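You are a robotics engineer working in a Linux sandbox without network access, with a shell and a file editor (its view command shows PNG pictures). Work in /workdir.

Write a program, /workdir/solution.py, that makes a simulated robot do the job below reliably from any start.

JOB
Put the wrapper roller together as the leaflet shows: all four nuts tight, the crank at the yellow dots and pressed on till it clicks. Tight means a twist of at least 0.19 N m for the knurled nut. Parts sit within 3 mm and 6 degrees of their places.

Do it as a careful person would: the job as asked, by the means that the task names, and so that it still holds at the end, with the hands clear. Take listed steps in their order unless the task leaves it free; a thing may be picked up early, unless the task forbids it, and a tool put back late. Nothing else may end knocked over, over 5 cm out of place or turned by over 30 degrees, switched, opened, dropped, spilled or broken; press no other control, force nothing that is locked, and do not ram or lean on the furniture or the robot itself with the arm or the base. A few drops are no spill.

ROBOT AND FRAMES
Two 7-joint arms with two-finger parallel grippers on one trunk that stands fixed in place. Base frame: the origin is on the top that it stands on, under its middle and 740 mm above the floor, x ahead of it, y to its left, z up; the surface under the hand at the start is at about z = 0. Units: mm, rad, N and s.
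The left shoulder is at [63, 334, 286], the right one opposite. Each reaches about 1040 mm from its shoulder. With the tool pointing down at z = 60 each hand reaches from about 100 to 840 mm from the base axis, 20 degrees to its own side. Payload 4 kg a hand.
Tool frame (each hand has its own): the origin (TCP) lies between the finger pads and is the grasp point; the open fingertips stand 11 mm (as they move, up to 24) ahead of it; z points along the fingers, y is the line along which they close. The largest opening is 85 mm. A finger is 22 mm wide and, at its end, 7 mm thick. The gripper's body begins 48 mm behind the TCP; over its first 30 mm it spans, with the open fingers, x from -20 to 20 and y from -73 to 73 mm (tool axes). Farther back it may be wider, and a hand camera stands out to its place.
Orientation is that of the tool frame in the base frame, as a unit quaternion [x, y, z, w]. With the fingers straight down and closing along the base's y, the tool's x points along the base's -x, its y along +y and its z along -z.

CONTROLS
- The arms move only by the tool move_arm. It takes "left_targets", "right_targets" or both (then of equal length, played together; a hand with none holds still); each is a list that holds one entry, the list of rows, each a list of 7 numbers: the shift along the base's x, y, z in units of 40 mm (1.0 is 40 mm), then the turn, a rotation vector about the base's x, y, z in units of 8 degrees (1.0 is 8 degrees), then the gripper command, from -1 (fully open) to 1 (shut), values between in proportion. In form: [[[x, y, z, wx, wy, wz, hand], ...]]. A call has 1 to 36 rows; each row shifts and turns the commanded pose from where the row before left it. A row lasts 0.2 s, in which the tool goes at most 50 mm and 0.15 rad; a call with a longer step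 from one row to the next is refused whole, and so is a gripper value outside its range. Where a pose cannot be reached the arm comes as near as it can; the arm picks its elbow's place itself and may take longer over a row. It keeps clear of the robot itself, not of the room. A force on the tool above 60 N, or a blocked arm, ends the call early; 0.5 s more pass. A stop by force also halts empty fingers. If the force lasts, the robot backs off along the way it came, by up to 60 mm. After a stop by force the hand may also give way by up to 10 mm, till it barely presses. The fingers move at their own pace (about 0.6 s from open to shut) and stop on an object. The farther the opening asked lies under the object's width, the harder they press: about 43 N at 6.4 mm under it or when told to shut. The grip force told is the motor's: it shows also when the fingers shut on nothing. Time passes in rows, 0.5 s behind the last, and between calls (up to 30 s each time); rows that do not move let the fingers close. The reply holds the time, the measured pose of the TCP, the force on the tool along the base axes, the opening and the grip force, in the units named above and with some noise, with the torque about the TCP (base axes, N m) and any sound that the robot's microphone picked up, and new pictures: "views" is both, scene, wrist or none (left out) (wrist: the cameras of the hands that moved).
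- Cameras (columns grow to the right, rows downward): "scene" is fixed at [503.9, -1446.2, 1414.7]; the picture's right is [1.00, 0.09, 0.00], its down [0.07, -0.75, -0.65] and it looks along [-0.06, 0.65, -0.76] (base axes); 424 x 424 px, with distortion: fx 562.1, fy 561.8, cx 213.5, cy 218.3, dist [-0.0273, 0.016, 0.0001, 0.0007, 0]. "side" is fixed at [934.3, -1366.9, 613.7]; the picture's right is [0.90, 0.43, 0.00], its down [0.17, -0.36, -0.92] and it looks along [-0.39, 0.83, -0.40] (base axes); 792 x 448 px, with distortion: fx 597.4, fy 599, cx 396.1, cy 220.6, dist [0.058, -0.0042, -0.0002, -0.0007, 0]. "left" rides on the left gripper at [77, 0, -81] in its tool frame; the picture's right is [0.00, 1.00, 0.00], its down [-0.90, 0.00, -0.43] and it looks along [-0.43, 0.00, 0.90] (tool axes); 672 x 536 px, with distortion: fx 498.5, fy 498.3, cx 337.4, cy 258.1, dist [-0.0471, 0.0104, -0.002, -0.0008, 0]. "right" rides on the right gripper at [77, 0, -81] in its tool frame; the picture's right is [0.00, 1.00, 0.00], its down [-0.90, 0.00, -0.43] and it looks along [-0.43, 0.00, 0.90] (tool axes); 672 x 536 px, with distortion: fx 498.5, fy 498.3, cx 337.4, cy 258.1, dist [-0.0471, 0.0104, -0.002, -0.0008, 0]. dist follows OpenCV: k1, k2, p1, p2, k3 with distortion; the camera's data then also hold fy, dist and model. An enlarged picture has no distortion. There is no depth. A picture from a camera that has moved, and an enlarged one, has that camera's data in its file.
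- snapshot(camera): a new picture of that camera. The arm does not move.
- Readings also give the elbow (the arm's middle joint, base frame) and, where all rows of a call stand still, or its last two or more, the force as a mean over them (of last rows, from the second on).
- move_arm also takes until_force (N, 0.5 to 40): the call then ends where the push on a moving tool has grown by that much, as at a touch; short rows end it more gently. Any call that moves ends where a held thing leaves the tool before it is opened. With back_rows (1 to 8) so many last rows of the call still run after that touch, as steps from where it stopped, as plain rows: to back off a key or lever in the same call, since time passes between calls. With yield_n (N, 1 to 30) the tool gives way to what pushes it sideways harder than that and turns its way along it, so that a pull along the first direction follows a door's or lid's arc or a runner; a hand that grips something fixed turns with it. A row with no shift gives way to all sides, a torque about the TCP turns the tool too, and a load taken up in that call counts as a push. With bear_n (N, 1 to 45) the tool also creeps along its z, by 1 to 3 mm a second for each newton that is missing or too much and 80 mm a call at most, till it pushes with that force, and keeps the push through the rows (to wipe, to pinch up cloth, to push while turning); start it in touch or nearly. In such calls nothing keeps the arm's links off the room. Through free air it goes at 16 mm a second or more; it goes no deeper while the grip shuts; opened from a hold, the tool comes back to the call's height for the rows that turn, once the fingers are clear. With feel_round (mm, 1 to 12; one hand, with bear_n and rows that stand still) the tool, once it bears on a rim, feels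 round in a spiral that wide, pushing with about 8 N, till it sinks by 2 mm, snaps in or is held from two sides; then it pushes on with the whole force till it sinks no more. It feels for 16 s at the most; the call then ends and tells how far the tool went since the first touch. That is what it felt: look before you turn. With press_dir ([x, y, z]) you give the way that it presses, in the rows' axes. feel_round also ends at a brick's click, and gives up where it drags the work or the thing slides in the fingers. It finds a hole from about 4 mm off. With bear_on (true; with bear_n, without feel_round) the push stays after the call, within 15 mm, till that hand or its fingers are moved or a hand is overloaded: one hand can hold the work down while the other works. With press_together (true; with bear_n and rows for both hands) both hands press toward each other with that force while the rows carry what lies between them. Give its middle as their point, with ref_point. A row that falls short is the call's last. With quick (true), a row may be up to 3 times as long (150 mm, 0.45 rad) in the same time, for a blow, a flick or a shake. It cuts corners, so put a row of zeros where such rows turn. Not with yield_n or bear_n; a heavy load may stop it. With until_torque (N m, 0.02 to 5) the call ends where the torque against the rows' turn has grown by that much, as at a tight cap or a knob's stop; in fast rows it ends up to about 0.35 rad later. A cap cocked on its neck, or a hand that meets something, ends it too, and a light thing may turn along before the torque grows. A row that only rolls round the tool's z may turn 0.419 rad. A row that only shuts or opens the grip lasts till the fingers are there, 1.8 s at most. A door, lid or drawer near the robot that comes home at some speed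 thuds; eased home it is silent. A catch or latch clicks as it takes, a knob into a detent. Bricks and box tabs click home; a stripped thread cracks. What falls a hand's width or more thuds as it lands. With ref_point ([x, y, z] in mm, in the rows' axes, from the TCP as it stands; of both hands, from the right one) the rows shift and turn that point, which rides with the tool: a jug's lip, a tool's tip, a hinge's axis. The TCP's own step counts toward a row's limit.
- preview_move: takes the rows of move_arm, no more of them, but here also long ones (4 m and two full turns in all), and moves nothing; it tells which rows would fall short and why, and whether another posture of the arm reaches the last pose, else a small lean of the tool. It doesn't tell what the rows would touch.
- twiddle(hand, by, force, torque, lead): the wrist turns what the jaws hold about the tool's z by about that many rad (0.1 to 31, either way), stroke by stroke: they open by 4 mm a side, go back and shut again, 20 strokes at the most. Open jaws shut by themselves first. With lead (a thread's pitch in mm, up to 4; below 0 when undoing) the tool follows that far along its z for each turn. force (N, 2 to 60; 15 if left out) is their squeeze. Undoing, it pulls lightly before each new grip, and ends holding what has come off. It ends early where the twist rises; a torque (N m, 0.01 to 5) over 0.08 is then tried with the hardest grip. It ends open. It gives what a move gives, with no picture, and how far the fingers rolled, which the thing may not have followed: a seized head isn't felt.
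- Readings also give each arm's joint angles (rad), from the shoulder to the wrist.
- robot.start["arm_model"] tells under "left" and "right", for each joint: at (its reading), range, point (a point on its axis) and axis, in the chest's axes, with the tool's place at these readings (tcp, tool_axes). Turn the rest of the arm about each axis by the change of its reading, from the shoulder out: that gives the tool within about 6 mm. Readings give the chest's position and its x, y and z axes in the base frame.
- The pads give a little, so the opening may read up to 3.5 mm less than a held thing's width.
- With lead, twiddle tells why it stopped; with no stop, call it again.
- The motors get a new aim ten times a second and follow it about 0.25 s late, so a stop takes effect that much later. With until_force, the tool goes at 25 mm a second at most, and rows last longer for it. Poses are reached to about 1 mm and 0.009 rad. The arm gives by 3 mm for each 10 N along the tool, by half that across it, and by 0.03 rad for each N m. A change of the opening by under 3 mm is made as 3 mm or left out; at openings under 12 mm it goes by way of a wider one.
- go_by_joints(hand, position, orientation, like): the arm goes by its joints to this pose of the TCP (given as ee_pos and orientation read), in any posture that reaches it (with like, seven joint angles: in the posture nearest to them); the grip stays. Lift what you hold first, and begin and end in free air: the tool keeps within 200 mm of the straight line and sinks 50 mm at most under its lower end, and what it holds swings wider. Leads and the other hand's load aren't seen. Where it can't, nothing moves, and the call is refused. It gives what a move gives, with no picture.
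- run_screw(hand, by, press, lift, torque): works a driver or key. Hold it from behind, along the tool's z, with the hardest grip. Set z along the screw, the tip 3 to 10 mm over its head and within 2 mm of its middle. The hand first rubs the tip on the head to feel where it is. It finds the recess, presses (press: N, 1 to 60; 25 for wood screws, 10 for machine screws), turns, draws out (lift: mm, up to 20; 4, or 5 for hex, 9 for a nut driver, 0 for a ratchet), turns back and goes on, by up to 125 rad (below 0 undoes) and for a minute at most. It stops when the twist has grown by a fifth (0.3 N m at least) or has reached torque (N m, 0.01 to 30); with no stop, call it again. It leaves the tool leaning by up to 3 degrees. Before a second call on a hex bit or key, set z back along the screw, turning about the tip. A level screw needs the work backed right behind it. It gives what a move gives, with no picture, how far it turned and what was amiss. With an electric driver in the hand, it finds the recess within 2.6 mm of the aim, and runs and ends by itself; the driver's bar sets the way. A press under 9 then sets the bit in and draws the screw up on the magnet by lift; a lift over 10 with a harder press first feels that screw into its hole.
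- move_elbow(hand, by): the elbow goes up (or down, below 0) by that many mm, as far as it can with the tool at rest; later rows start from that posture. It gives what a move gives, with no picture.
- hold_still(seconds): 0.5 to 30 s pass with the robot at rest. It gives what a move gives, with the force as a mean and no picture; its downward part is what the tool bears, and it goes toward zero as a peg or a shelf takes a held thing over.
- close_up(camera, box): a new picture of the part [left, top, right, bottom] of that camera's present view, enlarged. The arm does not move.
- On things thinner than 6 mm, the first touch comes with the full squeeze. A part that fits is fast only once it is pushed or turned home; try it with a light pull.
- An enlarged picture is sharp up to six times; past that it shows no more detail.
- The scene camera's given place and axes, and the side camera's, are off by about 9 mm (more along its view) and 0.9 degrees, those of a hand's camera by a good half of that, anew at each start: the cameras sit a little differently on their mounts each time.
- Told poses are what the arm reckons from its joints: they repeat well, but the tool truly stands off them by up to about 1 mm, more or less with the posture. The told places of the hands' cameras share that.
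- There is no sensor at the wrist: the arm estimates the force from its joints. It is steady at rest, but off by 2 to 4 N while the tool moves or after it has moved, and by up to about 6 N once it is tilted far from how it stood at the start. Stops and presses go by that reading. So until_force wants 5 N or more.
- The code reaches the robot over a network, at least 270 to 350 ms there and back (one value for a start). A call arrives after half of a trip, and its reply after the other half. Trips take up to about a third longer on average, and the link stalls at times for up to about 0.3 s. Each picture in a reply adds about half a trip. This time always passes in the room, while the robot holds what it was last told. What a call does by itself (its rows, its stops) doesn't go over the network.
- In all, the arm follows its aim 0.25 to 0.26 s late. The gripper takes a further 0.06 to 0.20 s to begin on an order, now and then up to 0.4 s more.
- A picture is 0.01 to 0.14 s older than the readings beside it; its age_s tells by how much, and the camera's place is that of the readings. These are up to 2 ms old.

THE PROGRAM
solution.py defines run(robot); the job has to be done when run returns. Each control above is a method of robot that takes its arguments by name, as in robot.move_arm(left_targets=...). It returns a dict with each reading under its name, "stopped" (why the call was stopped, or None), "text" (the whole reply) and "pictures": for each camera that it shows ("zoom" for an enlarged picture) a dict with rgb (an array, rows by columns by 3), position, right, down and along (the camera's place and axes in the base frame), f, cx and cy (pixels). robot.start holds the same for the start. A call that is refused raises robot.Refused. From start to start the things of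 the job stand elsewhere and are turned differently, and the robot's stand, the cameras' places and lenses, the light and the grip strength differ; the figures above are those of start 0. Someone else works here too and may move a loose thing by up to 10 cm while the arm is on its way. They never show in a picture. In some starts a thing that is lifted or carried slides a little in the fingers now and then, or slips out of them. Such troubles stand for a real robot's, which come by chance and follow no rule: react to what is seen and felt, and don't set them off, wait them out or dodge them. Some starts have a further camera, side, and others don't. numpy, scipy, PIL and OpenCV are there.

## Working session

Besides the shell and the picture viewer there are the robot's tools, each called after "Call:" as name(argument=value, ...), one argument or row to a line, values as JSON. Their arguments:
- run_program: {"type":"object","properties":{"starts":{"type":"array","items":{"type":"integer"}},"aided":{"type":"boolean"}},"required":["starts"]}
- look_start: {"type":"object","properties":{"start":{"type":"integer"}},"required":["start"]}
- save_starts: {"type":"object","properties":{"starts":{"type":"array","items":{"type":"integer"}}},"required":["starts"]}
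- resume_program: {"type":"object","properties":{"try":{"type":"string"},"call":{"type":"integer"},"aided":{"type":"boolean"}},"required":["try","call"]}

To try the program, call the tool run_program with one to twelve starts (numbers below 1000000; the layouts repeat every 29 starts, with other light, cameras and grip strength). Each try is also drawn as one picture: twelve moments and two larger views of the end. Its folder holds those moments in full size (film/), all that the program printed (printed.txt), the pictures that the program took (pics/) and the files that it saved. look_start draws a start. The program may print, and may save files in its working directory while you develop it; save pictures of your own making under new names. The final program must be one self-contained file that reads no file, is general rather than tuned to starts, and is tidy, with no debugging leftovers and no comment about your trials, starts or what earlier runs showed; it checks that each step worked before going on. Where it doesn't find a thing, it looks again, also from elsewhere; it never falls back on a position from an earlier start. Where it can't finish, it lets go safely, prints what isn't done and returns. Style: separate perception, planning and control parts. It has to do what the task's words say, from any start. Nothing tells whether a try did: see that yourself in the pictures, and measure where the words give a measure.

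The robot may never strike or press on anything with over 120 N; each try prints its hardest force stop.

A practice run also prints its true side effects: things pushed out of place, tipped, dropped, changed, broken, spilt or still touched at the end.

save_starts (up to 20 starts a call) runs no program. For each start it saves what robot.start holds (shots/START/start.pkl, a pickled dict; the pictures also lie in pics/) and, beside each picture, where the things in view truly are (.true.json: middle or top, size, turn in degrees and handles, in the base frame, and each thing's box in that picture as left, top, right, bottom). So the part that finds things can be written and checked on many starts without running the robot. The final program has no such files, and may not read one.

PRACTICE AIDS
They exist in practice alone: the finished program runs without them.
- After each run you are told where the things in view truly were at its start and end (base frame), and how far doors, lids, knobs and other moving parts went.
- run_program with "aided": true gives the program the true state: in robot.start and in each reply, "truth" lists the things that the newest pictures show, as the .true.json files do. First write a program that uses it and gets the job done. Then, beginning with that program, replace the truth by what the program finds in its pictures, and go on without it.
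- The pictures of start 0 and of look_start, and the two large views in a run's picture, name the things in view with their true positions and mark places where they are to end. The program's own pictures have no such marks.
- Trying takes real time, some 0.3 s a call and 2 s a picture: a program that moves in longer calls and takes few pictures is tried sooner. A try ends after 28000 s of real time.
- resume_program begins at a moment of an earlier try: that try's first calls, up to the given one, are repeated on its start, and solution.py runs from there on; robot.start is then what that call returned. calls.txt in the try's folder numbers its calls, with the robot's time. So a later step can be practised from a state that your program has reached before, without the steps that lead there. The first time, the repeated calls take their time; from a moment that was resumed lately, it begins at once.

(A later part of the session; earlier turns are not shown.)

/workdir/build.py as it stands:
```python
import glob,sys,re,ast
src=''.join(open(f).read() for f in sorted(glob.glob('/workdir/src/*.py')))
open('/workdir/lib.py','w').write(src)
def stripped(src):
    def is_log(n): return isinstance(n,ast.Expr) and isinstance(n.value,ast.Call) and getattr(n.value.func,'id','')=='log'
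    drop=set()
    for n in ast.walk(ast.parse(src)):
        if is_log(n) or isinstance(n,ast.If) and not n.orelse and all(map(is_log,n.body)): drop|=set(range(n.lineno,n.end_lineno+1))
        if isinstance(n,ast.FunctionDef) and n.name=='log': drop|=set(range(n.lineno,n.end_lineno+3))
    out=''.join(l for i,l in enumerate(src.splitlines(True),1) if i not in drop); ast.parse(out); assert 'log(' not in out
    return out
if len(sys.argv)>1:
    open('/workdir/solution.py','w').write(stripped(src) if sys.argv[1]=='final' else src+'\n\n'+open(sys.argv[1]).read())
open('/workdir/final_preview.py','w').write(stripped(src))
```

```bash
cd /workdir && cp -r src src_v6 && python3 build.py x_dev.py && echo '{"resume":"045_start1010/ck_e620.pkl","steps":7}' > cfg.json && cat x_dev.py && cat src/h_job.py
```

```text
import pickle,time,json,os,sys,traceback,random
np.set_printoptions(precision=2,suppress=True,linewidth=200)
CFG=json.load(open('/workdir/cfg.json'))
START=int(os.getcwd().split('start')[-1])
CFG.update(next((v for k,v in sorted(CFG.get('from',{}).items(),key=lambda kv:-int(kv[0])) if START>=int(k)),{}))
_log=open('log.txt','w'); _trace=open('trace.txt','w'); G={}
def log(*w):
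    print(*[round(float(x),2) if isinstance(x,(float,np.floating)) else x for x in w],file=_log,flush=True)
    if w[0] in('LOST','SETBACK') and 'job' in G: save(G['job'],G['robot'],'e%d'%G['robot'].n)
class Counted:
    def __init__(s,robot,n=0):
        s.r,s.n,s.start,s.Refused=robot,n,robot.start,robot.Refused; s.last=robot.start
        s.truth=[]; s.rng=random.Random(START); s.drops=CFG.get('chaos',0) if START>=CFG.get('chaos_from',1000) else 0
    def __getattr__(s,name):
        f=getattr(s.r,name)
        def call(**k):
            job=G.get('job'); h=job and job.hand
            if s.drops and h and h.load and name=='move_arm' and len(k)==1 and s.last[h.side+'_finger_gap']>h.width-4 and s.rng.random()<CFG.get('rate',0.04)*np.minimum(norm(np.array(k[h.side+'_targets'][0])[:,:3])*2,1).sum():
                rows=k[h.side+'_targets'][0]; cut=s.rng.randrange(len(rows)); s.drops-=1; s.n+=3
                f(**{h.side+'_targets':[rows[:cut]+[[0]*6+[rows[0][6]]]]}); r=f(**{h.side+'_targets':[[[0]*6+[1-2*(h.width+6)/85]]*4]})
                log('CHAOS',h.load.kind,r[h.side+'_ee_pos'],'call',s.n)
                r=f(**{h.side+'_targets':[[[0]*6+[rows[0][6]]]]}); r['stopped']=r['stopped'] or 'the held thing left the tool'; s.last=r; return r
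            s.n+=1
            r=f(**k)
            if r.get('truth') and r.get('pictures'): s.truth=r['truth']
            if 'time_s' in r:
                s.last=r; d=h.side if h else 'right'
                print(s.n,name,r['time_s'],r[d+'_ee_pos'],r[d+'_joint angles'],r[d+'_finger_gap'],r[d+'_gripper_force'],r[d+'_wrist_force'],str(r['stopped'])[:60],file=_trace,flush=True)
            return r
        return call
SH={'stand':None,'plate':PLATE,'cradle':CRADLE,'leaflet':LEAFLET,'wall':WALL,**{k:p.shape for k,p in PARTS.items()}}
def enc(b): return b and (b.kind,b.pose)
def dec(e): return e and Body(SH[e[0]],e[1],e[0])
def save(job,robot,tag):
    w=job.world
    d=dict(n=robot.n,room=[enc(b) for b in w.room[1:]],plate=enc(w.plate),loose=[enc(b) for b in w.loose],fitted={k:enc(b) for k,b in w.fitted.items()},grey=job.grey,side=job.hand.side,
      hands={h.side:dict(err=h.mount_error,load=enc(h.load),width=h.width,aim=h.arm.aim,command=h.arm.command,reading={k:v for k,v in robot.last.items() if k!='pictures'}) for h in (job.left,job.right)},start=robot.start)
    pickle.dump(d,open(f'ck_{tag}.pkl','wb')); log('== CHECKPOINT',tag,'call',robot.n,'t',robot.last['time_s'],'real',round(time.time()-T0))
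def restore(robot,path):
    d=pickle.load(open(path,'rb')); now=robot.start; robot.start=d['start']; robot.n=d['n']; job=Job(robot); w=job.world
    w.room+=[dec(e) for e in d['room']]; w.plate=dec(d['plate']); w.loose+=[dec(e) for e in d['loose']]; w.fitted.update({k:dec(e) for k,e in d['fitted'].items()}); job.grey=d['grey']
    for h in (job.left,job.right):
        e=d['hands'][h.side]; h.mount_error,h.load,h.width=e['err'],dec(e['load']),e['width']; h.arm.command,h.arm.reading=e['command'],now; robot.last=now; h.arm.aim=h.arm.tool; h.calibrated=norm(h.mount_error[:3,3])>0
        if h.side==d['side']: job.hand=h
    return job
T0=time.time()
NAME={'side frame':'frame','bridge bar':'bar','bearing block':'block','dough ramp':'ramp','knurled nut':'nut','crank':'crank','drive roller':'drive roller','pressure roller':'pressure roller'}
def run(robot):
    robot=Counted(robot); G['robot']=robot
    try:
        if CFG.get('resume'): job=G['job']=restore(robot,'/workdir/runs/'+CFG['resume'])
        else: job=G['job']=Job(robot); job.prepare(); save(job,robot,'0')
        for i,step in enumerate(STEPS[:CFG.get('steps',99)]):
            if step.name not in job.world.fitted:
                log('STEP',step.name,'call',robot.n); job.do(step); save(job,robot,str(i+1))
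        if CFG.get('extra'): exec(open('/workdir/'+CFG['extra']).read(),dict(globals(),job=job,robot=robot))
        else: job.stand_down()
    except Exception as e:
        log(traceback.format_exc()[-900:]); print('FAILED',repr(e)); G['job'].stand_down()


class Job:
    """The whole assembly."""

    def __init__(self, robot):
        self.world = World([])
        self.right, self.left = (Hand(robot, side, self.world) for side in ("right", "left"))
        shoulders = [hand.arm.kinematics.shoulder for hand in (self.right, self.left)]
        self.world.room.append(Body(stand_shape(shoulders), np.eye(4), "stand"))
        self.hand = self.right
        self.grey = None
        self.last_seen = {}

    def use(self, hand):
        """Go on with this hand, the other one out of the way."""
        if hand is not self.hand:
            log("USE", hand.side)
            self.hand.park()
            self.hand = hand
        hand.unpark()
        if not hand.calibrated:
            hand.calibrate(self.world.plate)

    def find_workplace(self):
        """Find the plate, calibrate the camera on it, and find what stands behind it."""
        hand, world = self.hand, self.world
        for spot in ((380, -300, 0), (300, -220, 0), (330, -380, 0), (420, -220, 0), (250, -300, 0), (450, -400, 0)):
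            view = hand.look_at(np.array(spot, float), 470, 90 * DEG)
            plate = view and find_plate(view, world.room)
            if plate:
                break
        else:
            raise Setback("the plate was not found")
        world.plate, views = hand.calibrate(plate)
        self.grey = plate_grey(views, world.plate)
        wall = Body(WALL, world.plate.pose @ pose(LEAFLET_Y * Y), "wall")
        world.room.append(wall)
        for facing in (105, 60, 150):
            view = hand.look_at(place(world.plate.pose, (0, CRADLE_Y, 40)), 400, heading(world.plate.pose) + facing * DEG)
            found = find_rollers(view, world.plate, self.grey) if view else []
            views += [view] if view else []
            if len(found) == 3:
                break
        else:
            raise Setback("the rollers were not found")
        world.room += [found[0], find_leaflet(views, world.plate)]
        world.loose += found[1:]
        return views

    def notice(self, view, all_rests):
        """Add the missing parts that a view shows; they oust those that it should show and does not."""
        world = self.world
        doubtful = [body for body in world.loose for others in [world.bodies(body)]
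                    if view.sight(body, others) > 0.7 and not sighted(view, body, others)]
        for kind in ("frame", "ramp", "block", "bar", "crank", "nut", "drive roller", "pressure roller"):
            if kind in world.missing(*doubtful):
                rests = [up for tier in PARTS[kind].tiers[:None if all_rests else 1] for up in tier[:4]]
                world.loose += find_parts(view, kind, rests, self.grey, world.bodies(*doubtful), world.on_bench)
        for body in doubtful:
            ousted = body.kind not in world.missing(*doubtful) or any(map(body.overlaps, world.loose_but(*doubtful)))
            log("  doubtful", body.kind, body.centre, ousted)
            if ousted:
                world.loose.remove(body)

    def survey(self, centre, radius, views=(), all_rests=False):
        """Look over the table about a point until no part is missing."""
        world = self.world
        spots = world.spots(30)
        spots = spots[norm((spots - centre)[:, :2]) < radius]
        views = list(views)
        for _ in range(20):
            for view in views:
                self.notice(view, all_rests)
            for view in views:
                spots = spots[~covered(view, spots, world.bodies())]
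            spots = spots[np.min([body.distance(spots + 5 * Z) for body in world.bodies()], 0) > 8]
            log("survey", len(spots), world.missing())
            if not world.missing() or not len(spots):
                return
            weights = np.exp(-2 * (norm(spots - centre) / radius) ** 2)
            target = spots[np.argmax((norm(spots[:, None] - spots) < 150) @ weights)]
            views = list(filter(None, [self.hand.look_at(target, 430)]))
            spots = spots[norm(spots - target) > (45 if views else 100)]

    def look_round(self, spot):
        """Views of a spot from three sides."""
        facing = heading(self.hand.arm.aim @ TOOL_DOWN)
        views = [self.hand.look_at(spot * (1, 1, 0) + 35 * Z, 320, facing + turn * DEG, -10 * DEG) for turn in (0, 110, -110)]
        return list(filter(None, views))

    def look_under(self):
        """Slanting views of the plate under the rollers."""
        plate = self.world.plate.pose
        views = [self.hand.look_at(place(plate, (x, 0, PLATE_TOP + 8)), 320, heading(plate) + turn * DEG, 20 * DEG)
                 for x, turn in ((-25, 105), (25, 75), (25, -75), (-25, -105))]
        return list(filter(None, views))

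    def examine(self, kind, spot, step, guesses=()):
        """Look from several sides for a part that fell about a spot; it may have gone onto its guides or into its seat."""
        world, hand, seat = self.world, self.hand, self.world.plate.pose @ step.seat
        guided = kind == step.kind != "crank" and norm((spot - seat[:3, 3])[:2]) < 60
        if guided:
            guesses = [*guesses, *(Body(PARTS[kind].shape, pose(height * Z) @ seat, kind)
                                   for height in np.arange(0, step.entry + step.release[2, 3] + 3, 3))]
        views = self.look_round(spot)
        body = find_fallen(views, kind, self.grey, world.bodies(), spot, guesses)
        if not body and "drive roller" in world.fitted and norm((spot - world.plate.centre)[:2]) < 130:
            body = find_fallen(self.look_under(), kind, self.grey, world.bodies(), world.plate.centre, guesses)
        if body and not world.is_mirage(body):
            shift, tilt = misplacement(body, seat)
            guided = guided and norm(shift[:2]) < 3 and tilt < 6 * DEG
            log("  examined", shift, tilt / DEG)
            if guided and kind == "nut" and abs(shift[2] - THREAD_LENGTH) < 3:
                hand.run_down(step)
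            elif guided and kind != "nut" and abs(shift[2]) < 2.5:
                world.fitted[step.name] = body.at(seat)
            else:
                world.loose.append(body)
        return views

    def rummage(self, centre, radius, step, views=()):
        """Look over the table for parts that may lie any way up, and make sure of each from several sides."""
        known = self.world.loose_but()
        self.survey(centre, radius, views, all_rests=True)
        for body in self.world.loose_but(*known):
            self.world.loose.remove(body)
            self.examine(body.kind, body.centre, step, [body])

    def search(self, lost, step):
        """Look for a part about where it was lost."""
        kind, spot = lost.body.kind, lost.body.centre * (1, 1, 0)
        self.last_seen[kind] = spot
        self.hand.clear_off()
        views = self.examine(kind, spot, step, [lost.body]) if lost.fallen else []
        if kind in self.world.missing():
            self.use(self.right)
            if lost.fallen:
                self.rummage(spot, 260, step, views)
            else:
                self.survey(spot, 160)
                if kind in self.world.missing():
                    self.examine(kind, spot, step, [lost.body])

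    def hunt(self, step):
        """Look everywhere for the part that a step needs."""
        world, middle = self.world, self.world.plate.centre * (1, 1, 0)
        self.use(self.right)
        self.rummage(middle, 620, step)
        spot = self.last_seen.get(step.kind, middle)
        for place_to_look in [spot, middle, *circle(spot, Z, 180, 6)[0]]:
            if step.kind not in world.missing():
                return
            if world.on_bench(place_to_look):
                self.examine(step.kind, place_to_look, step)

    def fit_one(self, step, parts, taker):
        """Take one of some parts straight to its seat; gives False if none lies well."""
        plans = [(*plan, body) for body in parts for plan in [taker.planner.direct(body, step, self.world.bodies(body))] if plan]
        if plans:
            _, grasp, body = min(plans, key=lambda plan: plan[0])
            self.use(taker)
            taker.pick(body, grasp)
            taker.insert(step)
        return bool(plans)

    def move_one(self, step, parts, taker, shunned=()):
        """Set one of some parts down where it lies better for a step (if any); gives False if there is no way."""
        for body, hand in itertools.product(parts, (self.right, self.left)):
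            plan = hand.planner.relay(body, step, taker.planner, shunned)
            if plan:
                log("  RELAY", body.kind, hand.side, plan[1][0].centre)
                self.use(hand)
                hand.pick(body, plan[0])
                hand.put_down(*plan[1])
                return True
        return False

    def free_one(self, parts):
        """Make room about one of some parts, by moving its neighbours or by pushing it; gives False if there is no way."""
        for body in parts:
            if self.move_one(None, self.right.planner.blockers(body), self.right, [body]):
                return True
        for body, hand in itertools.product(parts, (self.right, self.left)):
            plan = hand.planner.shove(body)
            if plan:
                log("  NUDGE", body.kind, hand.side, body.centre, plan[1], plan[0][:3, 2])
                self.use(hand)
                hand.shove(body, *plan)
        return False

    def attempt(self, step):
        """Fit a part for a step, or else move something so that one can be fitted.

        Parts that have fallen onto the work come first, then those that need not be carried across it.
        """
        world = self.world
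        parts = [body for body in world.loose if body.kind == step.kind]
        strays = [body for body in parts if world.on_plate(body)]
        far = [body for body in parts if body not in strays and place(inverse(world.plate.pose), body.centre)[0] * step.seat[0, 3] < 0]
        for group in (strays, [body for body in parts if body not in strays + far], far):
            for taker in (hand for hand in (self.right, self.left) if group and hand.planner.serves(step)):
                if self.fit_one(step, group, taker) or self.move_one(step, group, taker):
                    return
            if group is strays and self.move_one(None, group, self.right) or self.free_one(group):
                return
        world.loose.remove(parts[0])
        world.mirages.append(parts[0].centre)
        raise Lost("can't be gripped where it lies", parts[0])

    def set_aside(self):
        """Put down whatever the hand still holds."""
        hand = self.hand
        if hand.load:
            held = hand.load.at(hand.arm.tool @ hand.load.pose)
            for release in sorted(releases(held.kind, hand.grasp), key=lambda way: (PARTS[held.kind].tier(way.rest), way.cost)):
                put = hand.planner.shelf(held, hand.grasp, release, hand.planner, lambda put: True)
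                if put:
                    return hand.put_down(*put)
        hand.lay_down()

    def prepare(self):
        self.left.park()
        views = self.find_workplace()
        for _ in range(2):
            if self.world.missing():
                self.survey(self.world.plate.centre * (1, 1, 0), 620, views)
            views = []

    def do(self, step):
        """Do one step, recovering from what goes wrong on the way."""
        world, clue, reason, hunts = self.world, None, "", 2
        for _ in range(24):
            try:
                self.set_aside()
                at_hand = any(body.kind == step.kind for body in world.loose)
                if clue:
                    lost, clue = clue, None
                    self.search(lost, step)
                elif step.kind in world.missing() and hunts > at_hand:
                    hunts -= 1
                    self.hunt(step)
                elif at_hand:
                    self.attempt(step)
                else:
                    reason = f"no {step.kind} was found"
            except Lost as lost:
                log("LOST", lost)
                clue, reason = lost, lost
            except Setback as setback:
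                log("SETBACK", setback)
                reason = setback
            if step.name in world.fitted:
                return
        raise Setback(reason)

    def stand_down(self):
        """Put down whatever is still held, and take the hand clear of the work."""
        for action in (self.set_aside, self.hand.lay_down, self.hand.clear_off, self.hand.park):
            with contextlib.suppress(Setback):
                action()


def run(robot):
    job = Job(robot)
    try:
        job.prepare()
        for step in STEPS:
            job.do(step)
    except Setback as reason:
        print(f"Stopped: {reason}.")
    finally:
        job.stand_down()
        undone = [step.name for step in STEPS if step.name not in job.world.fitted]
        print(f"Not done: {', '.join(undone)}." if undone else "The wrapper roller is put together.")
```

Call:
resume_program(
  try="045_start1010",
  call=620,
)

```text
start 1010: the program ran to its end; ended at 1532 s after 120 calls; force stops 0; side effects: none; picture: runs/046_start1010/film.png
truly, at the start (base frame, mm): side frame middle [201.0, -452.0, 44.0], turned -8.0 degrees; bridge bar middle [252.0, -249.0, 6.0], turned 80.0 degrees; bearing block middle [101.0, -443.0, 17.0], turned 50.0 degrees; bearing block middle [204.0, -540.0, 17.0], turned 134.0 degrees; dough ramp middle [301.0, -108.0, 29.0], turned 2.0 degrees; side frame middle [330.0, -558.0, 44.0], turned -38.0 degrees; bridge bar middle [307.0, -655.0, 6.0], turned -153.0 degrees; bearing block middle [624.0, -351.0, 17.0], turned -105.0 degrees; bearing block middle [792.0, -395.0, 17.0], turned 82.0 degrees; dough ramp middle [507.0, -516.0, 29.0], turned 50.0 degrees; drive roller middle [456.0, -293.0, 29.0], turned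 44.0 degrees; pressure roller middle [499.0, -237.0, 29.0], turned 44.0 degrees; knurled nut middle [46.0, -204.0, 7.0], turned -36.0 degrees; knurled nut middle [149.0, -27.0, 7.0], turned 67.0 degrees; knurled nut middle [607.0, -621.0, 7.0], turned -39.0 degrees; knurled nut middle [580.0, -587.0, 7.0], turned -120.0 degrees
truly, at the end (base frame, mm): side frame middle [297.0, -325.0, 58.0], turned 135.0 degrees; bridge bar middle [252.0, -249.0, 6.0], turned 80.0 degrees; bearing block middle [298.0, -325.0, 86.0], turned -45.0 degrees; bearing block middle [297.0, -325.0, 53.0], turned -45.0 degrees; dough ramp middle [301.0, -108.0, 29.0], turned 2.0 degrees; side frame middle [417.0, -446.0, 58.0], turned 135.0 degrees; bridge bar middle [307.0, -655.0, 6.0], turned -153.0 degrees; bearing block middle [417.0, -446.0, 86.0], turned -45.0 degrees; bearing block middle [417.0, -446.0, 53.0], turned -45.0 degrees; dough ramp middle [513.0, -524.0, 29.0], turned 52.0 degrees; drive roller middle [360.0, -389.0, 62.0], turned -135.0 degrees; pressure roller middle [500.0, -237.0, 29.0], turned 44.0 degrees; knurled nut middle [46.0, -204.0, 7.0], turned -36.0 degrees; knurled nut middle [149.0, -27.0, 7.0], turned 67.0 degrees; knurled nut middle [607.0, -621.0, 7.0], turned -39.0 degrees; knurled nut middle [580.0, -587.0, 7.0], turned -120.0 degrees
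```

```bash
cd /workdir && cut -c1-170 runs/046_start1010/log.txt | head -50
```

```text
STEP upper dotted block call 620
survey 690 ['block']
survey 566 ['block']
survey 465 []
  fallen block 0.79 [ 717.5  -463.93   12.7 ] [1.   0.   0.01]
  examined [299.24 -18.31 -72.57] 117.06
  NUDGE block right [ 717.5  -463.93   13.  ] [ 67.44 -27.94   0.  ] [ 0.16  0.39 -0.91]
LOST the block was pushed aside
== CHECKPOINT e651 call 651 t 1357.6 real 483
  fallen block 0.83 [ 779.35 -488.43   12.91] [ 1.    0.01 -0.01]
  examined [361.09 -42.81 -72.57] 107.84
  RELAY block right [ 411.23 -749.67   16.5 ]
   likelier 0.8 0.8
  pick block [ 779.19 -488.83   13.  ] off [-0.16 -0.41 -0.  ] -0.44 support 0.79 lean 32
  gap 32.8 35.9 [ 1.  -0.3  1.7]
   elbow 48.29 [-0.27  1.37  0.38  0.78  0.43  1.64 -2.26] None
  load [-0.44 -0.25  1.23  0.01 -0.23  0.15] 0.93 32.8
  put down block [ 411.23 -749.67   16.5 ] [0. 0. 1.] True False [ 0.01 -0.19 -0.96] [4.  0.5 3.9]
LOST the block was left to find its rest
== CHECKPOINT e691 call 691 t 1439.2 real 530
   elbow 31.12 [-1.08  0.66 -0.31  1.14  0.02  1.41  1.87] None
  fallen block 0.76 [ 412.18 -750.19   16.21] [-0. -0.  1.]
  examined [  -6.08 -304.57  -69.07] 75.19
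  pick block [ 411.93 -750.32   16.5 ] off [-0.25 -0.13 -0.  ] -0.3 support 0.72 lean 0
  gap 26.0 29.6 [ 1.9 -0.8  2.4]
  load [ 0.07 -0.1  -0.31 -0.26  0.61  0.08] 0.82 26.0
   guide [ 0.01 -0.34 -0.01] [-0.04 -0.04  0.07] 0.71
   plate [-0.66 -0.63 -0.06] [-0.08 -0.01  0.03] 0.84
  line up [ -0.67  -2.52 -39.37] [ 0.22 -0.73  0.2 ]
  load [ 0.02  0.06 -0.01 -0.18 -0.05  0.04] 0.76 26.0
   guide [ 0.16 -0.32 -0.02] [ 0.01 -0.11  0.12] 0.9
   plate [-0.66 -0.69  0.2 ] [-0.1  -0.01  0.08] 0.79
  line up [ 0.57 -0.06 -0.24] [-0.28 -0.08  0.18]
  pushed [ 0.02 -0.17 -0.56] [ 0.23  0.19 -0.28] [0.7 1.2 6.1] [-0.17  0.24 -0.03]
  confirm 0.76 [-0.04 -1.15 -0.33] 0.97
== CHECKPOINT 7 call 736 t 1523.1 real 580
```

```bash
cd /workdir && echo '{"resume":"045_start1013/ck_e207.pkl","steps":5}' > cfg.json && cat src/g_hand.py
```

```text
class Hand:
    """One arm with its camera, at work on the things of the world."""

    PARKED = {"left": (0.8, -0.3, 0, 0.9, 0, 0.9), "right": (-0.3, -0.3, 0, 0.9, 0, 0.9)}
    TIGHT, TIGHT_ENOUGH = 0.28, 0.22

    def __init__(self, robot, side, world):
        self.robot, self.side, self.world = robot, side, world
        self.arm = Arm(robot, side)
        self.planner = Planner(self.arm.kinematics, world)
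        self.mount = inverse(self.arm.tool) @ told_camera(robot.start["pictures"][side])
        self.mount_error = np.eye(4)
        self.calibrated = False
        self.load = None
        self.width = 0.0
        self.unsure = False

    # ---- getting about

    def park(self):
        """Draw the arm up and back, out of the other one's way."""
        arm = self.arm
        arm.follow([arm.kinematics.within_reach(pose(max(250 - arm.aim[2, 3], 0) * Z) @ arm.aim)])
        arm.follow([arm.kinematics.within_reach(pose((-20, -20, max(380 - arm.aim[2, 3], 0))) @ arm.aim)])
        arm.take_posture(np.r_[self.PARKED[self.side], arm.read("joint angles")[6]])

    def clear_off(self):
        """Draw the empty hand straight up from among the things."""
        arm = self.arm
        arm.follow([arm.kinematics.within_reach(pose(max(ROD_TOP + 45 - arm.aim[2, 3], 0) * Z) @ arm.aim, 6)], 8, until_force=15)

    def unpark(self):
        """Bring the hand down from its parking posture."""
        if self.arm.aim[2, 3] > 600 and not self.arm.take_posture(self.arm.kinematics.posture(self.planner.home())):
            raise Setback(f"the {self.side} arm does not come down")

    def move(self, path, stride=44.0, **options):
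        """Follow a path that should be free."""
        stopped = self.arm.follow(path, stride, **options)
        self.check_hold()
        if stopped or norm(self.arm.tool[:3, 3] - path[-1][:3, 3]) > 8:
            raise Setback(f"the {self.side} arm did not get there ({stopped})")

    def travel(self, goal):
        """Go up, across and down to a pose, if need be from a fresh posture; gives False if there is no way."""
        if self.arm.flipped and not self.load:
            self.hop(goal)
        return self.swing(goal) or self.hop(goal) and self.swing(goal)

    def swing(self, goal):
        arm = self.arm
        for route in itertools.islice(self.planner.routes(arm.aim, goal, arm.gap, self.load), 5):
            if arm.reaches(route):
                self.move(route)
                arm.straighten()
                return True
        return False

    def hop(self, goal):
        """Rise, and go by the joints into a fresh posture on the way to a pose; gives whether the arm moved so."""
        arm = self.arm
        arm.follow([self.planner.aloft(arm.aim, arm.gap, self.load)], 20, until_force=15)
        joints = arm.read("joint angles")
        hopped = any(np.abs(posture - joints).max() > 0.1 and arm.take_posture(posture)
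                     for posture in self.planner.hops(joints, goal, arm.gap, self.load))
        log("   hop", hopped, joints, arm.read("joint angles"))
        self.check_hold()
        return hopped

    @property
    def squeeze(self):
        """How far under the width of what it holds the gripper is told to close."""
        return max(9, self.width / 3)

    def check_hold(self):
        if self.load and self.arm.gap < self.width - self.squeeze + 3.5:
            load, self.load = self.load.at(self.arm.tool @ self.load.pose), None
            raise Lost("slipped out of the fingers", load)

    # ---- looking

    def view(self):
        self.arm.rest()
        self.check_hold()
        picture = self.robot.snapshot(camera=self.side)["pictures"][self.side]
        fingers = Body(finger_shape(round(self.arm.gap)), told_camera(picture) @ inverse(self.mount))
        return View(picture, self.mount_error, fingers)

    def look_at(self, point, distance, facing=None, lean=-22 * DEG):
        """A view of a point from about that far, or None if the camera can't get there."""
        facing = heading(self.arm.aim @ TOOL_DOWN) if facing is None else facing
        for tool in itertools.islice(self.planner.viewpoints(self.mount, point, distance, facing, lean), 0, 16, 4):
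            if self.travel(tool):
                if not self.load and self.arm.gap < 80:
                    self.arm.open_to(FULL_OPENING)
                return self.view()
        return None

    def calibrate(self, plate):
        """Look at the plate from many sides to learn how the camera sits; gives the plate and the views."""
        views = []
        for facing, lean, distance in ((105, -25, 330), (135, 12, 400), (180, -5, 340), (225, 10, 400),
                                       (270, -25, 330), (330, 0, 340), (60, -10, 330), (20, 0, 330), (300, 10, 330)):
            tool = tool_pose((0, 0, 0), heading(plate.pose) + facing * DEG, lean * DEG)
            tool[:3, 3] = place(plate.pose, 45 * Z) - place(tool @ self.mount, distance * Z)
            near = self.arm.kinematics.within_reach(tool, 25)
            if len(views) < 6 and norm(near[:3, 3] - tool[:3, 3]) < 50 and self.arm.kinematics.effort(near) < 1:
                if self.travel(near):
                    views.append(self.view())
        if len(views) < 3:
            raise Setback("the plate could not be seen from enough sides")
        fitted = list(self.world.fitted.values())
        self.mount_error, plate = calibrate(views, plate, fitted)
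        supports = [view.support(plate, fitted) for view in views]
        log("calibrated", self.mount_error[:3, 3], np.round(supports, 2), plate.pose[:3, 3])
        if np.median(supports) < 0.5:
            raise Setback("the views of the plate do not agree")
        self.calibrated = True
        return plate, views

    # ---- picking up and putting down

    def pick(self, body, grasp):
        """Grip a loose part and lift it."""
        arm, world = self.arm, self.world
        arm.open_to(grasp.opening)
        if not self.travel(arm.kinematics.within_reach(backed(body.pose @ grasp.tool, 65), 6)):
            self.planner.failed.append(body.pose @ grasp.tool)
            raise Setback(f"there is no way to the {body.kind}")
        view, others = self.view(), world.bodies(body)
        seen = sighted(view, body if as_laid_out(body) else likelier(view, body, others), others)
        world.loose.remove(body)
        if seen is None:
            self.planner.failed.append(body.pose @ grasp.tool)
            world.mirages.append(body.centre)
            raise Lost("is not where it was", body, not as_laid_out(body))
        world.loose.append(seen)
        log("  pick", body.kind, seen.centre, "off", seen.centre - body.centre, rotation_between(body.pose, seen.pose)[2] / DEG,
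            "support", round(view.support(seen, world.bodies(seen)), 2), "lean", round(np.arccos(min(1, -arm.tool[2, 2])) / DEG))
        if norm(seen.corners - body.corners).max() > 6:
            raise Setback(f"the {body.kind} lies otherwise than thought")
        offset = arm.tool[:3, 3] - view.hand.pose[:3, 3]
        tool = pose(offset) @ seen.pose @ grasp.tool
        retreat = [backed(tool, distance) for distance in (30, 65)]
        if not arm.reaches([retreat[0], tool]):
            self.planner.failed.append(tool)
            raise Setback(f"the arm does not reach the {body.kind}")
        stopped = arm.follow([backed(tool, 45)], 10, until_force=8) or arm.follow([tool], 5, until_force=8)
        if not stopped:
            arm.settle(tool)
            self.width = grasp.width
            arm.open_to(self.width - self.squeeze)
            log("  gap", arm.gap, arm.read("gripper_force"), arm.read("wrist_force"))
        world.loose.remove(seen)
        if stopped or not grasp.width - 4.5 < arm.gap < grasp.width + 2.5:
            self.planner.failed.append(tool)
            arm.open_to(grasp.opening)
            arm.follow(retreat[1:], 20)
            raise Lost("was missed by the fingers", seen, not as_laid_out(seen))
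        self.load = seen.at(inverse(grasp.tool))
        self.unsure = tilt_of(seen) > 2 * DEG
        for shift, stride in zip(grasp.way_out, (4, 12)):
            self.move([arm.kinematics.within_reach(pose(shift) @ tool, 6)], stride)

    @property
    def grasp(self):
        return Grasp(inverse(self.load.pose), self.width)

    def inspect_load(self, view):
        """Measure how the held part sits in the fingers."""
        tool = view.hand.pose
        held = held_pose(view, self.load.at(tool @ self.load.pose), self.world.bodies())
        log("  load", pose_error(self.load.pose, inverse(tool) @ held.pose) / [1, 1, 1, DEG, DEG, DEG], round(view.support(held, self.world.bodies()), 2), self.arm.gap)
        self.load = held.at(inverse(tool) @ held.pose)
        return held

    def let_go(self, play):
        """Open the fingers a little and draw them back."""
        arm = self.arm
        self.load = None
        arm.open_to(self.width + play)
        arm.follow([arm.kinematics.within_reach(backed(arm.aim, 40), 4)], 8, until_force=15)

    def put_down(self, put, release):
        """Let the held part go at a pose on the table, from which it comes to lie as put."""
        arm = self.arm
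        if not self.travel(backed(release @ inverse(self.load.pose), 35)):
            self.planner.failed.append(release @ inverse(self.load.pose))
            raise Setback("there is no way to a free spot")
        self.inspect_load(self.view())
        tool = release @ inverse(self.load.pose)
        propped = abs(tool[2, 1]) > 0.3
        if not propped:
            tool[2, 3] += max(1.5 - hand_at(tool, self.width + 10).corners[:, 2].min(), 0)
        flat = norm(self.load.at(tool @ self.load.pose).corners - put.corners).max() < 1.5
        if not arm.follow([pose(8 * Z) @ tool], 10, until_force=12):
            arm.settle(pose(8 * Z) @ tool)
            arm.follow([pose(-(8 + 2 * flat + propped) * Z) @ arm.aim], 1.5, until_force=5)
        self.check_hold()
        flat &= norm(arm.tool[:3, 3] - tool[:3, 3]) < 4
        log("  put down", put.kind, put.centre, put.pose[2, :3], flat, propped, pose_error(tool, arm.tool)[:3], arm.read("wrist_force"))
        if propped:
            self.load = None
            arm.open_to(self.width + 4)
            arm.follow([pose(Z - 14 * unit(tool[:3, 2] * (1, 1, 0))) @ arm.aim], 3, until_force=15)
        self.let_go(18 if flat else 4 if propped else 10)
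        if self.unsure or not flat:
            raise Lost("was left to find its rest", put)
        self.world.loose.append(put)

    def lay_down(self):
        """Lower the held part, if there is one, until it touches something, and let it go there."""
        arm, load = self.arm, self.load
        if load:
            arm.follow([pose(-load.at(arm.aim @ load.pose).corners[:, 2].min() * Z) @ arm.aim], 5, until_force=6)
            laid = load.at(arm.tool @ load.pose)
            self.let_go(10)
            raise Lost("had to be laid down", laid)

    def shove(self, body, tool, shift):
        """Push a part along with the shut fingers."""
        arm = self.arm
        arm.open_to(0)
        self.planner.failed.append(tool)
        if not self.travel(arm.kinematics.within_reach(backed(tool, 65), 6)):
            raise Setback(f"there is no way to the {body.kind}")
        self.world.loose.remove(body)
        if not arm.follow([tool], 5, until_force=8):
            arm.settle(tool)
            arm.follow([pose(shift) @ arm.aim], 3, until_force=10)
            arm.follow([pose(-3 * unit(shift)) @ arm.aim], 3)
        arm.follow([arm.kinematics.within_reach(backed(arm.aim, 65), 4)], 8, until_force=15)
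        raise Lost("was pushed aside", body.at(pose(shift) @ body.pose))

    # ---- fitting

    def present(self, step):
        """Carry the held part to its seat; gives the turn with which it goes in."""
        world = self.world
        for _ in range(2):
            fit = self.planner.fitting(step, self.grasp, world.bodies())
            if fit is None:
                break
            if self.travel(self.planner.over_seat(step, fit[1]) @ inverse(self.load.pose)):
                return fit[1]
            self.planner.failed.append(world.plate.pose @ step.seat @ step.release @ fit[1] @ inverse(self.load.pose))
        raise Setback(f"the {step.name} can't be brought to its place as it is held")

    def line_up(self, step, turn, distance):
        """Bring the held part in line with its seat, that far off; gives the tool's pose for letting it go."""
        arm = self.arm
        for _ in range(4):
            view = self.view()
            held = self.inspect_load(view)
            seat = seat_in_view(view, self.world, step, held)
            goal = pose(arm.tool[:3, 3] - view.hand.pose[:3, 3]) @ seat @ step.release @ turn @ inverse(self.load.pose)
            way = seat[:3, :3] @ (inverse(step.seat)[:3, :3] @ step.way)
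            there = pose(distance * way) @ goal
            error = pose_error(arm.tool, there)
            log("  line up", error[:3], error[3:] / DEG)
            if norm(error[:3] - way * (error[:3] @ way)) < 0.7 and norm(error[:3]) < 2 and norm(error[3:]) < 0.6 * DEG:
                break
            if error[2] < -14:
                arm.settle(pose(-error[2] * Z) @ there)
                self.move([pose(error[2] * Z) @ arm.aim], 5, until_force=8)
            else:
                arm.settle(there)
        return goal, way

    def push(self, goal, way, stages, force):
        """Go straight toward a goal in stages of (distance left, stride); gives the distance left at the end."""
        arm = self.arm
        for left, stride in stages:
            step = left - (arm.tool[:3, 3] - goal[:3, 3]) @ way
            if step < 0 and arm.follow([pose(step * way) @ arm.aim], stride, until_force=force):
                break
        arm.rest()
        self.check_hold()
        error = pose_error(goal, arm.tool)
        log("  pushed", error[:3], error[3:] / DEG, arm.read("wrist_force"), arm.read("torque"))
        return error[:3] @ way

    def feed(self, goal, way, entry, slack=2.0):
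        """Push the held part along its guides, feeling round where it catches; gives whether it got there."""
        stages = [(max(entry - 20, 5), 2), (5, 5), (-3, 1.5)]
        left = self.push(goal, way, stages, 7)
        for _ in range(3):
            if left < slack:
                break
            self.arm.feel(-way, 3)
            before, left = left, self.push(goal, way, stages, 7)
            if before - left < 1.5:
                break
        return left < slack

    def press_on(self, goal, way, entry):
        """Press the held crank on till it clicks, and draw the roller back to its middle; gives whether it clicked."""
        arm = self.arm
        arm.heard = ""
        if not self.feed(goal, way, entry, 6):
            return False
        for force in range(8, 27, 3):
            if "snap" not in arm.heard and "click" not in arm.heard:
                arm.bear(-way, force)
                self.check_hold()
                log("  bear", force, pose_error(goal, arm.tool)[:3] @ way, arm.read("wrist_force") @ way)
        if "snap" not in arm.heard and "click" not in arm.heard:
            return False
        home = arm.tool[:3, 3] @ way
        for _ in range(16):
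            arm.follow([pose(1.5 * way) @ arm.aim] * 2, 5)
            log("  draw", pose_error(goal, arm.tool)[:3] @ way, arm.read("wrist_force") @ way)
            if arm.tool[:3, 3] @ way > home + 4.2:
                break
        return True

    def plumb(self, crank):
        """Close the fingers loosely round the crank's handle where it should hang."""
        arm, others = self.arm, self.world.bodies()
        for grasp in self.planner.grasps(crank):
            tool = crank.pose @ grasp.tool
            if min(self.planner.room_for(backed(tool, distance), 60, others + [crank]) for distance in (0, 30, 65)) > 3:
                arm.open_to(60)
                if self.travel(backed(tool, 65)) and not arm.follow([tool], 5, until_force=8):
                    arm.settle(tool)
                    arm.open_to(30)
                    arm.open_to(22)
                    arm.open_to(40)
                arm.follow([backed(arm.aim, 40)], 8, until_force=15)
                return

    def tighten(self, nut):
        """Run a nut down from the start of its thread and tighten it."""
        arm = self.arm
        arm.open_to(34)
        arm.follow([over_nut(nut.pose, arm.aim)], 5, until_force=10)
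        arm.settle(arm.aim)
        expected, rolled, tight = 2 * np.pi * THREAD_LENGTH / THREAD_PITCH, 0.0, False
        for _ in range(10):
            angle, stopped = arm.screw(float(np.clip(expected + 3 - rolled, 5, 21)),
                                       self.TIGHT if rolled < expected + 6 else self.TIGHT_ENOUGH)
            rolled += angle
            log("  screw", angle, stopped, arm.tool[:3, 3] - nut.pose[:3, 3], arm.gap)
            tight = "torque asked" in stopped and rolled > expected - 7
            if tight or "nothing" in stopped or rolled > expected + 16:
                break
        arm.open_to(36)
        arm.follow([arm.kinematics.within_reach(backed(arm.aim, 40), 4)], 8, until_force=15)
        if not tight:
            raise Lost("did not get tight", nut)

    def run_down(self, step):
        """Tighten a nut that already sits on its rod."""
        nut = Body(PARTS["nut"].shape, self.world.plate.pose @ step.seat @ step.release, "nut")
        tools = [over_nut(nut.pose, tool_pose(np.zeros(3), facing)) for facing in np.arange(0, 360, 30) * DEG]
        self.arm.open_to(40)
        if not self.travel(backed(min(tools, key=self.planner.effort), 40)):
            raise Lost("could not be reached on its rod", nut)
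        self.tighten(nut)
        self.confirm(step)

    def insert(self, step):
        """Put the held part into its seat, make it fast if it has to be, and let it go."""
        arm = self.arm
        turn = self.present(step)
        for _ in range(3):
            goal, way = self.line_up(step, turn, step.entry + 4)
            if (self.press_on if step.kind == "crank" else self.feed)(goal, way, step.entry):
                break
            self.move([pose((step.entry + 4 - (arm.tool - goal)[:3, 3] @ way) * way) @ arm.aim], 5, until_force=20)
        else:
            self.planner.failed.append(goal)
            raise Setback(f"the {step.name} does not go in")
        if step.kind == "nut":
            nut, self.load = self.load.at(goal @ self.load.pose), None
            self.tighten(nut)
        else:
            self.let_go(25 if step.kind == "crank" else 8)
        self.confirm(step)

    def confirm(self, step):
        """Look whether a part that has been let go sits in its place; a crank is made to hang straight."""
        world, known = self.world, self.world.bodies()
        seat = world.plate.pose @ step.seat
        guess = body = Body(PARTS[step.kind].shape, seat, step.kind)
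        for _ in range(3 if step.kind == "crank" else 0):
            self.arm.rest(3)
            guess = hanging_crank(self.view(), seat, known)
            log("  crank hangs", rotation_between(seat, guess.pose) @ seat[:3, 0] / DEG, place(inverse(seat), guess.pose[:3, 3]))
            if norm(rotation_between(seat, guess.pose)) < 3 * DEG:
                break
            self.plumb(body)
        views = [self.view()]
        for turn in (90, -90, 180, None):
            support, seen = joint_fit(views, guess, known, 2.5)
            shift, tilt = misplacement(seen, seat)
            log("  confirm", round(support, 2), seat[:3, :3].T @ shift, tilt / DEG)
            if support > 0.45 and norm(shift) < (3 if len(views) > 1 else 4) and tilt < 5 * DEG:
                world.fitted[step.name] = body
                return
            if turn is not None:
                views += filter(None, [self.look_at(body.centre, 230, heading(views[0].hand.pose @ TOOL_DOWN) + turn * DEG)])
        raise Lost("does not sit in its place", body)
```

Call:
resume_program(
  try="045_start1013",
  call=207,
)

```text
start 1013: the program ran to its end; ended at 535 s after 95 calls; force stops 0; side effects: none; picture: runs/047_start1013/film.png
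truly, at the start (base frame, mm): side frame middle [212.0, -201.0, 44.0], turned -47.0 degrees; bridge bar middle [81.0, -212.0, 6.0], turned -60.0 degrees; bearing block middle [176.0, -148.0, 17.0], turned -26.0 degrees; bearing block middle [358.0, 50.0, 17.0], turned 146.0 degrees; dough ramp middle [198.0, -52.0, 29.0], turned -73.0 degrees; side frame middle [388.0, -439.0, 44.0], turned -49.0 degrees; bridge bar middle [273.0, -352.0, 6.0], turned 48.0 degrees; bearing block middle [511.0, -473.0, 17.0], turned -78.0 degrees; bearing block middle [781.0, -228.0, 17.0], turned -132.0 degrees; dough ramp middle [520.0, -346.0, 29.0], turned -40.0 degrees; drive roller middle [450.0, -146.0, 29.0], turned 40.0 degrees; pressure roller middle [497.0, -93.0, 29.0], turned 40.0 degrees; knurled nut middle [14.0, -90.0, 7.0], turned 35.0 degrees; knurled nut middle [245.0, 43.0, 7.0], turned 33.0 degrees; knurled nut middle [500.0, -561.0, 7.0], turned 50.0 degrees; knurled nut middle [422.0, -507.0, 7.0], turned 67.0 degrees
truly, at the end (base frame, mm): side frame middle [298.0, -183.0, 58.0], turned -45.0 degrees; bridge bar middle [81.0, -212.0, 6.0], turned -60.0 degrees; bearing block middle [176.0, -148.0, 17.0], turned -26.0 degrees; bearing block middle [298.0, -183.0, 53.0], turned 135.0 degrees; dough ramp middle [198.0, -52.0, 29.0], turned -73.0 degrees; side frame middle [418.0, -304.0, 58.0], turned 135.0 degrees; bridge bar middle [273.0, -352.0, 6.0], turned 48.0 degrees; bearing block middle [418.0, -304.0, 53.0], turned -45.0 degrees; bearing block middle [781.0, -228.0, 17.0], turned -132.0 degrees; dough ramp middle [520.0, -346.0, 29.0], turned -40.0 degrees; drive roller middle [362.0, -247.0, 62.0], turned 45.0 degrees; pressure roller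 middle [499.0, -91.0, 29.0], turned 40.0 degrees; knurled nut middle [14.0, -90.0, 7.0], turned 35.0 degrees; knurled nut middle [245.0, 43.0, 7.0], turned 33.0 degrees; knurled nut middle [500.0, -561.0, 7.0], turned 50.0 degrees; knurled nut middle [422.0, -507.0, 7.0], turned 67.0 degrees
```

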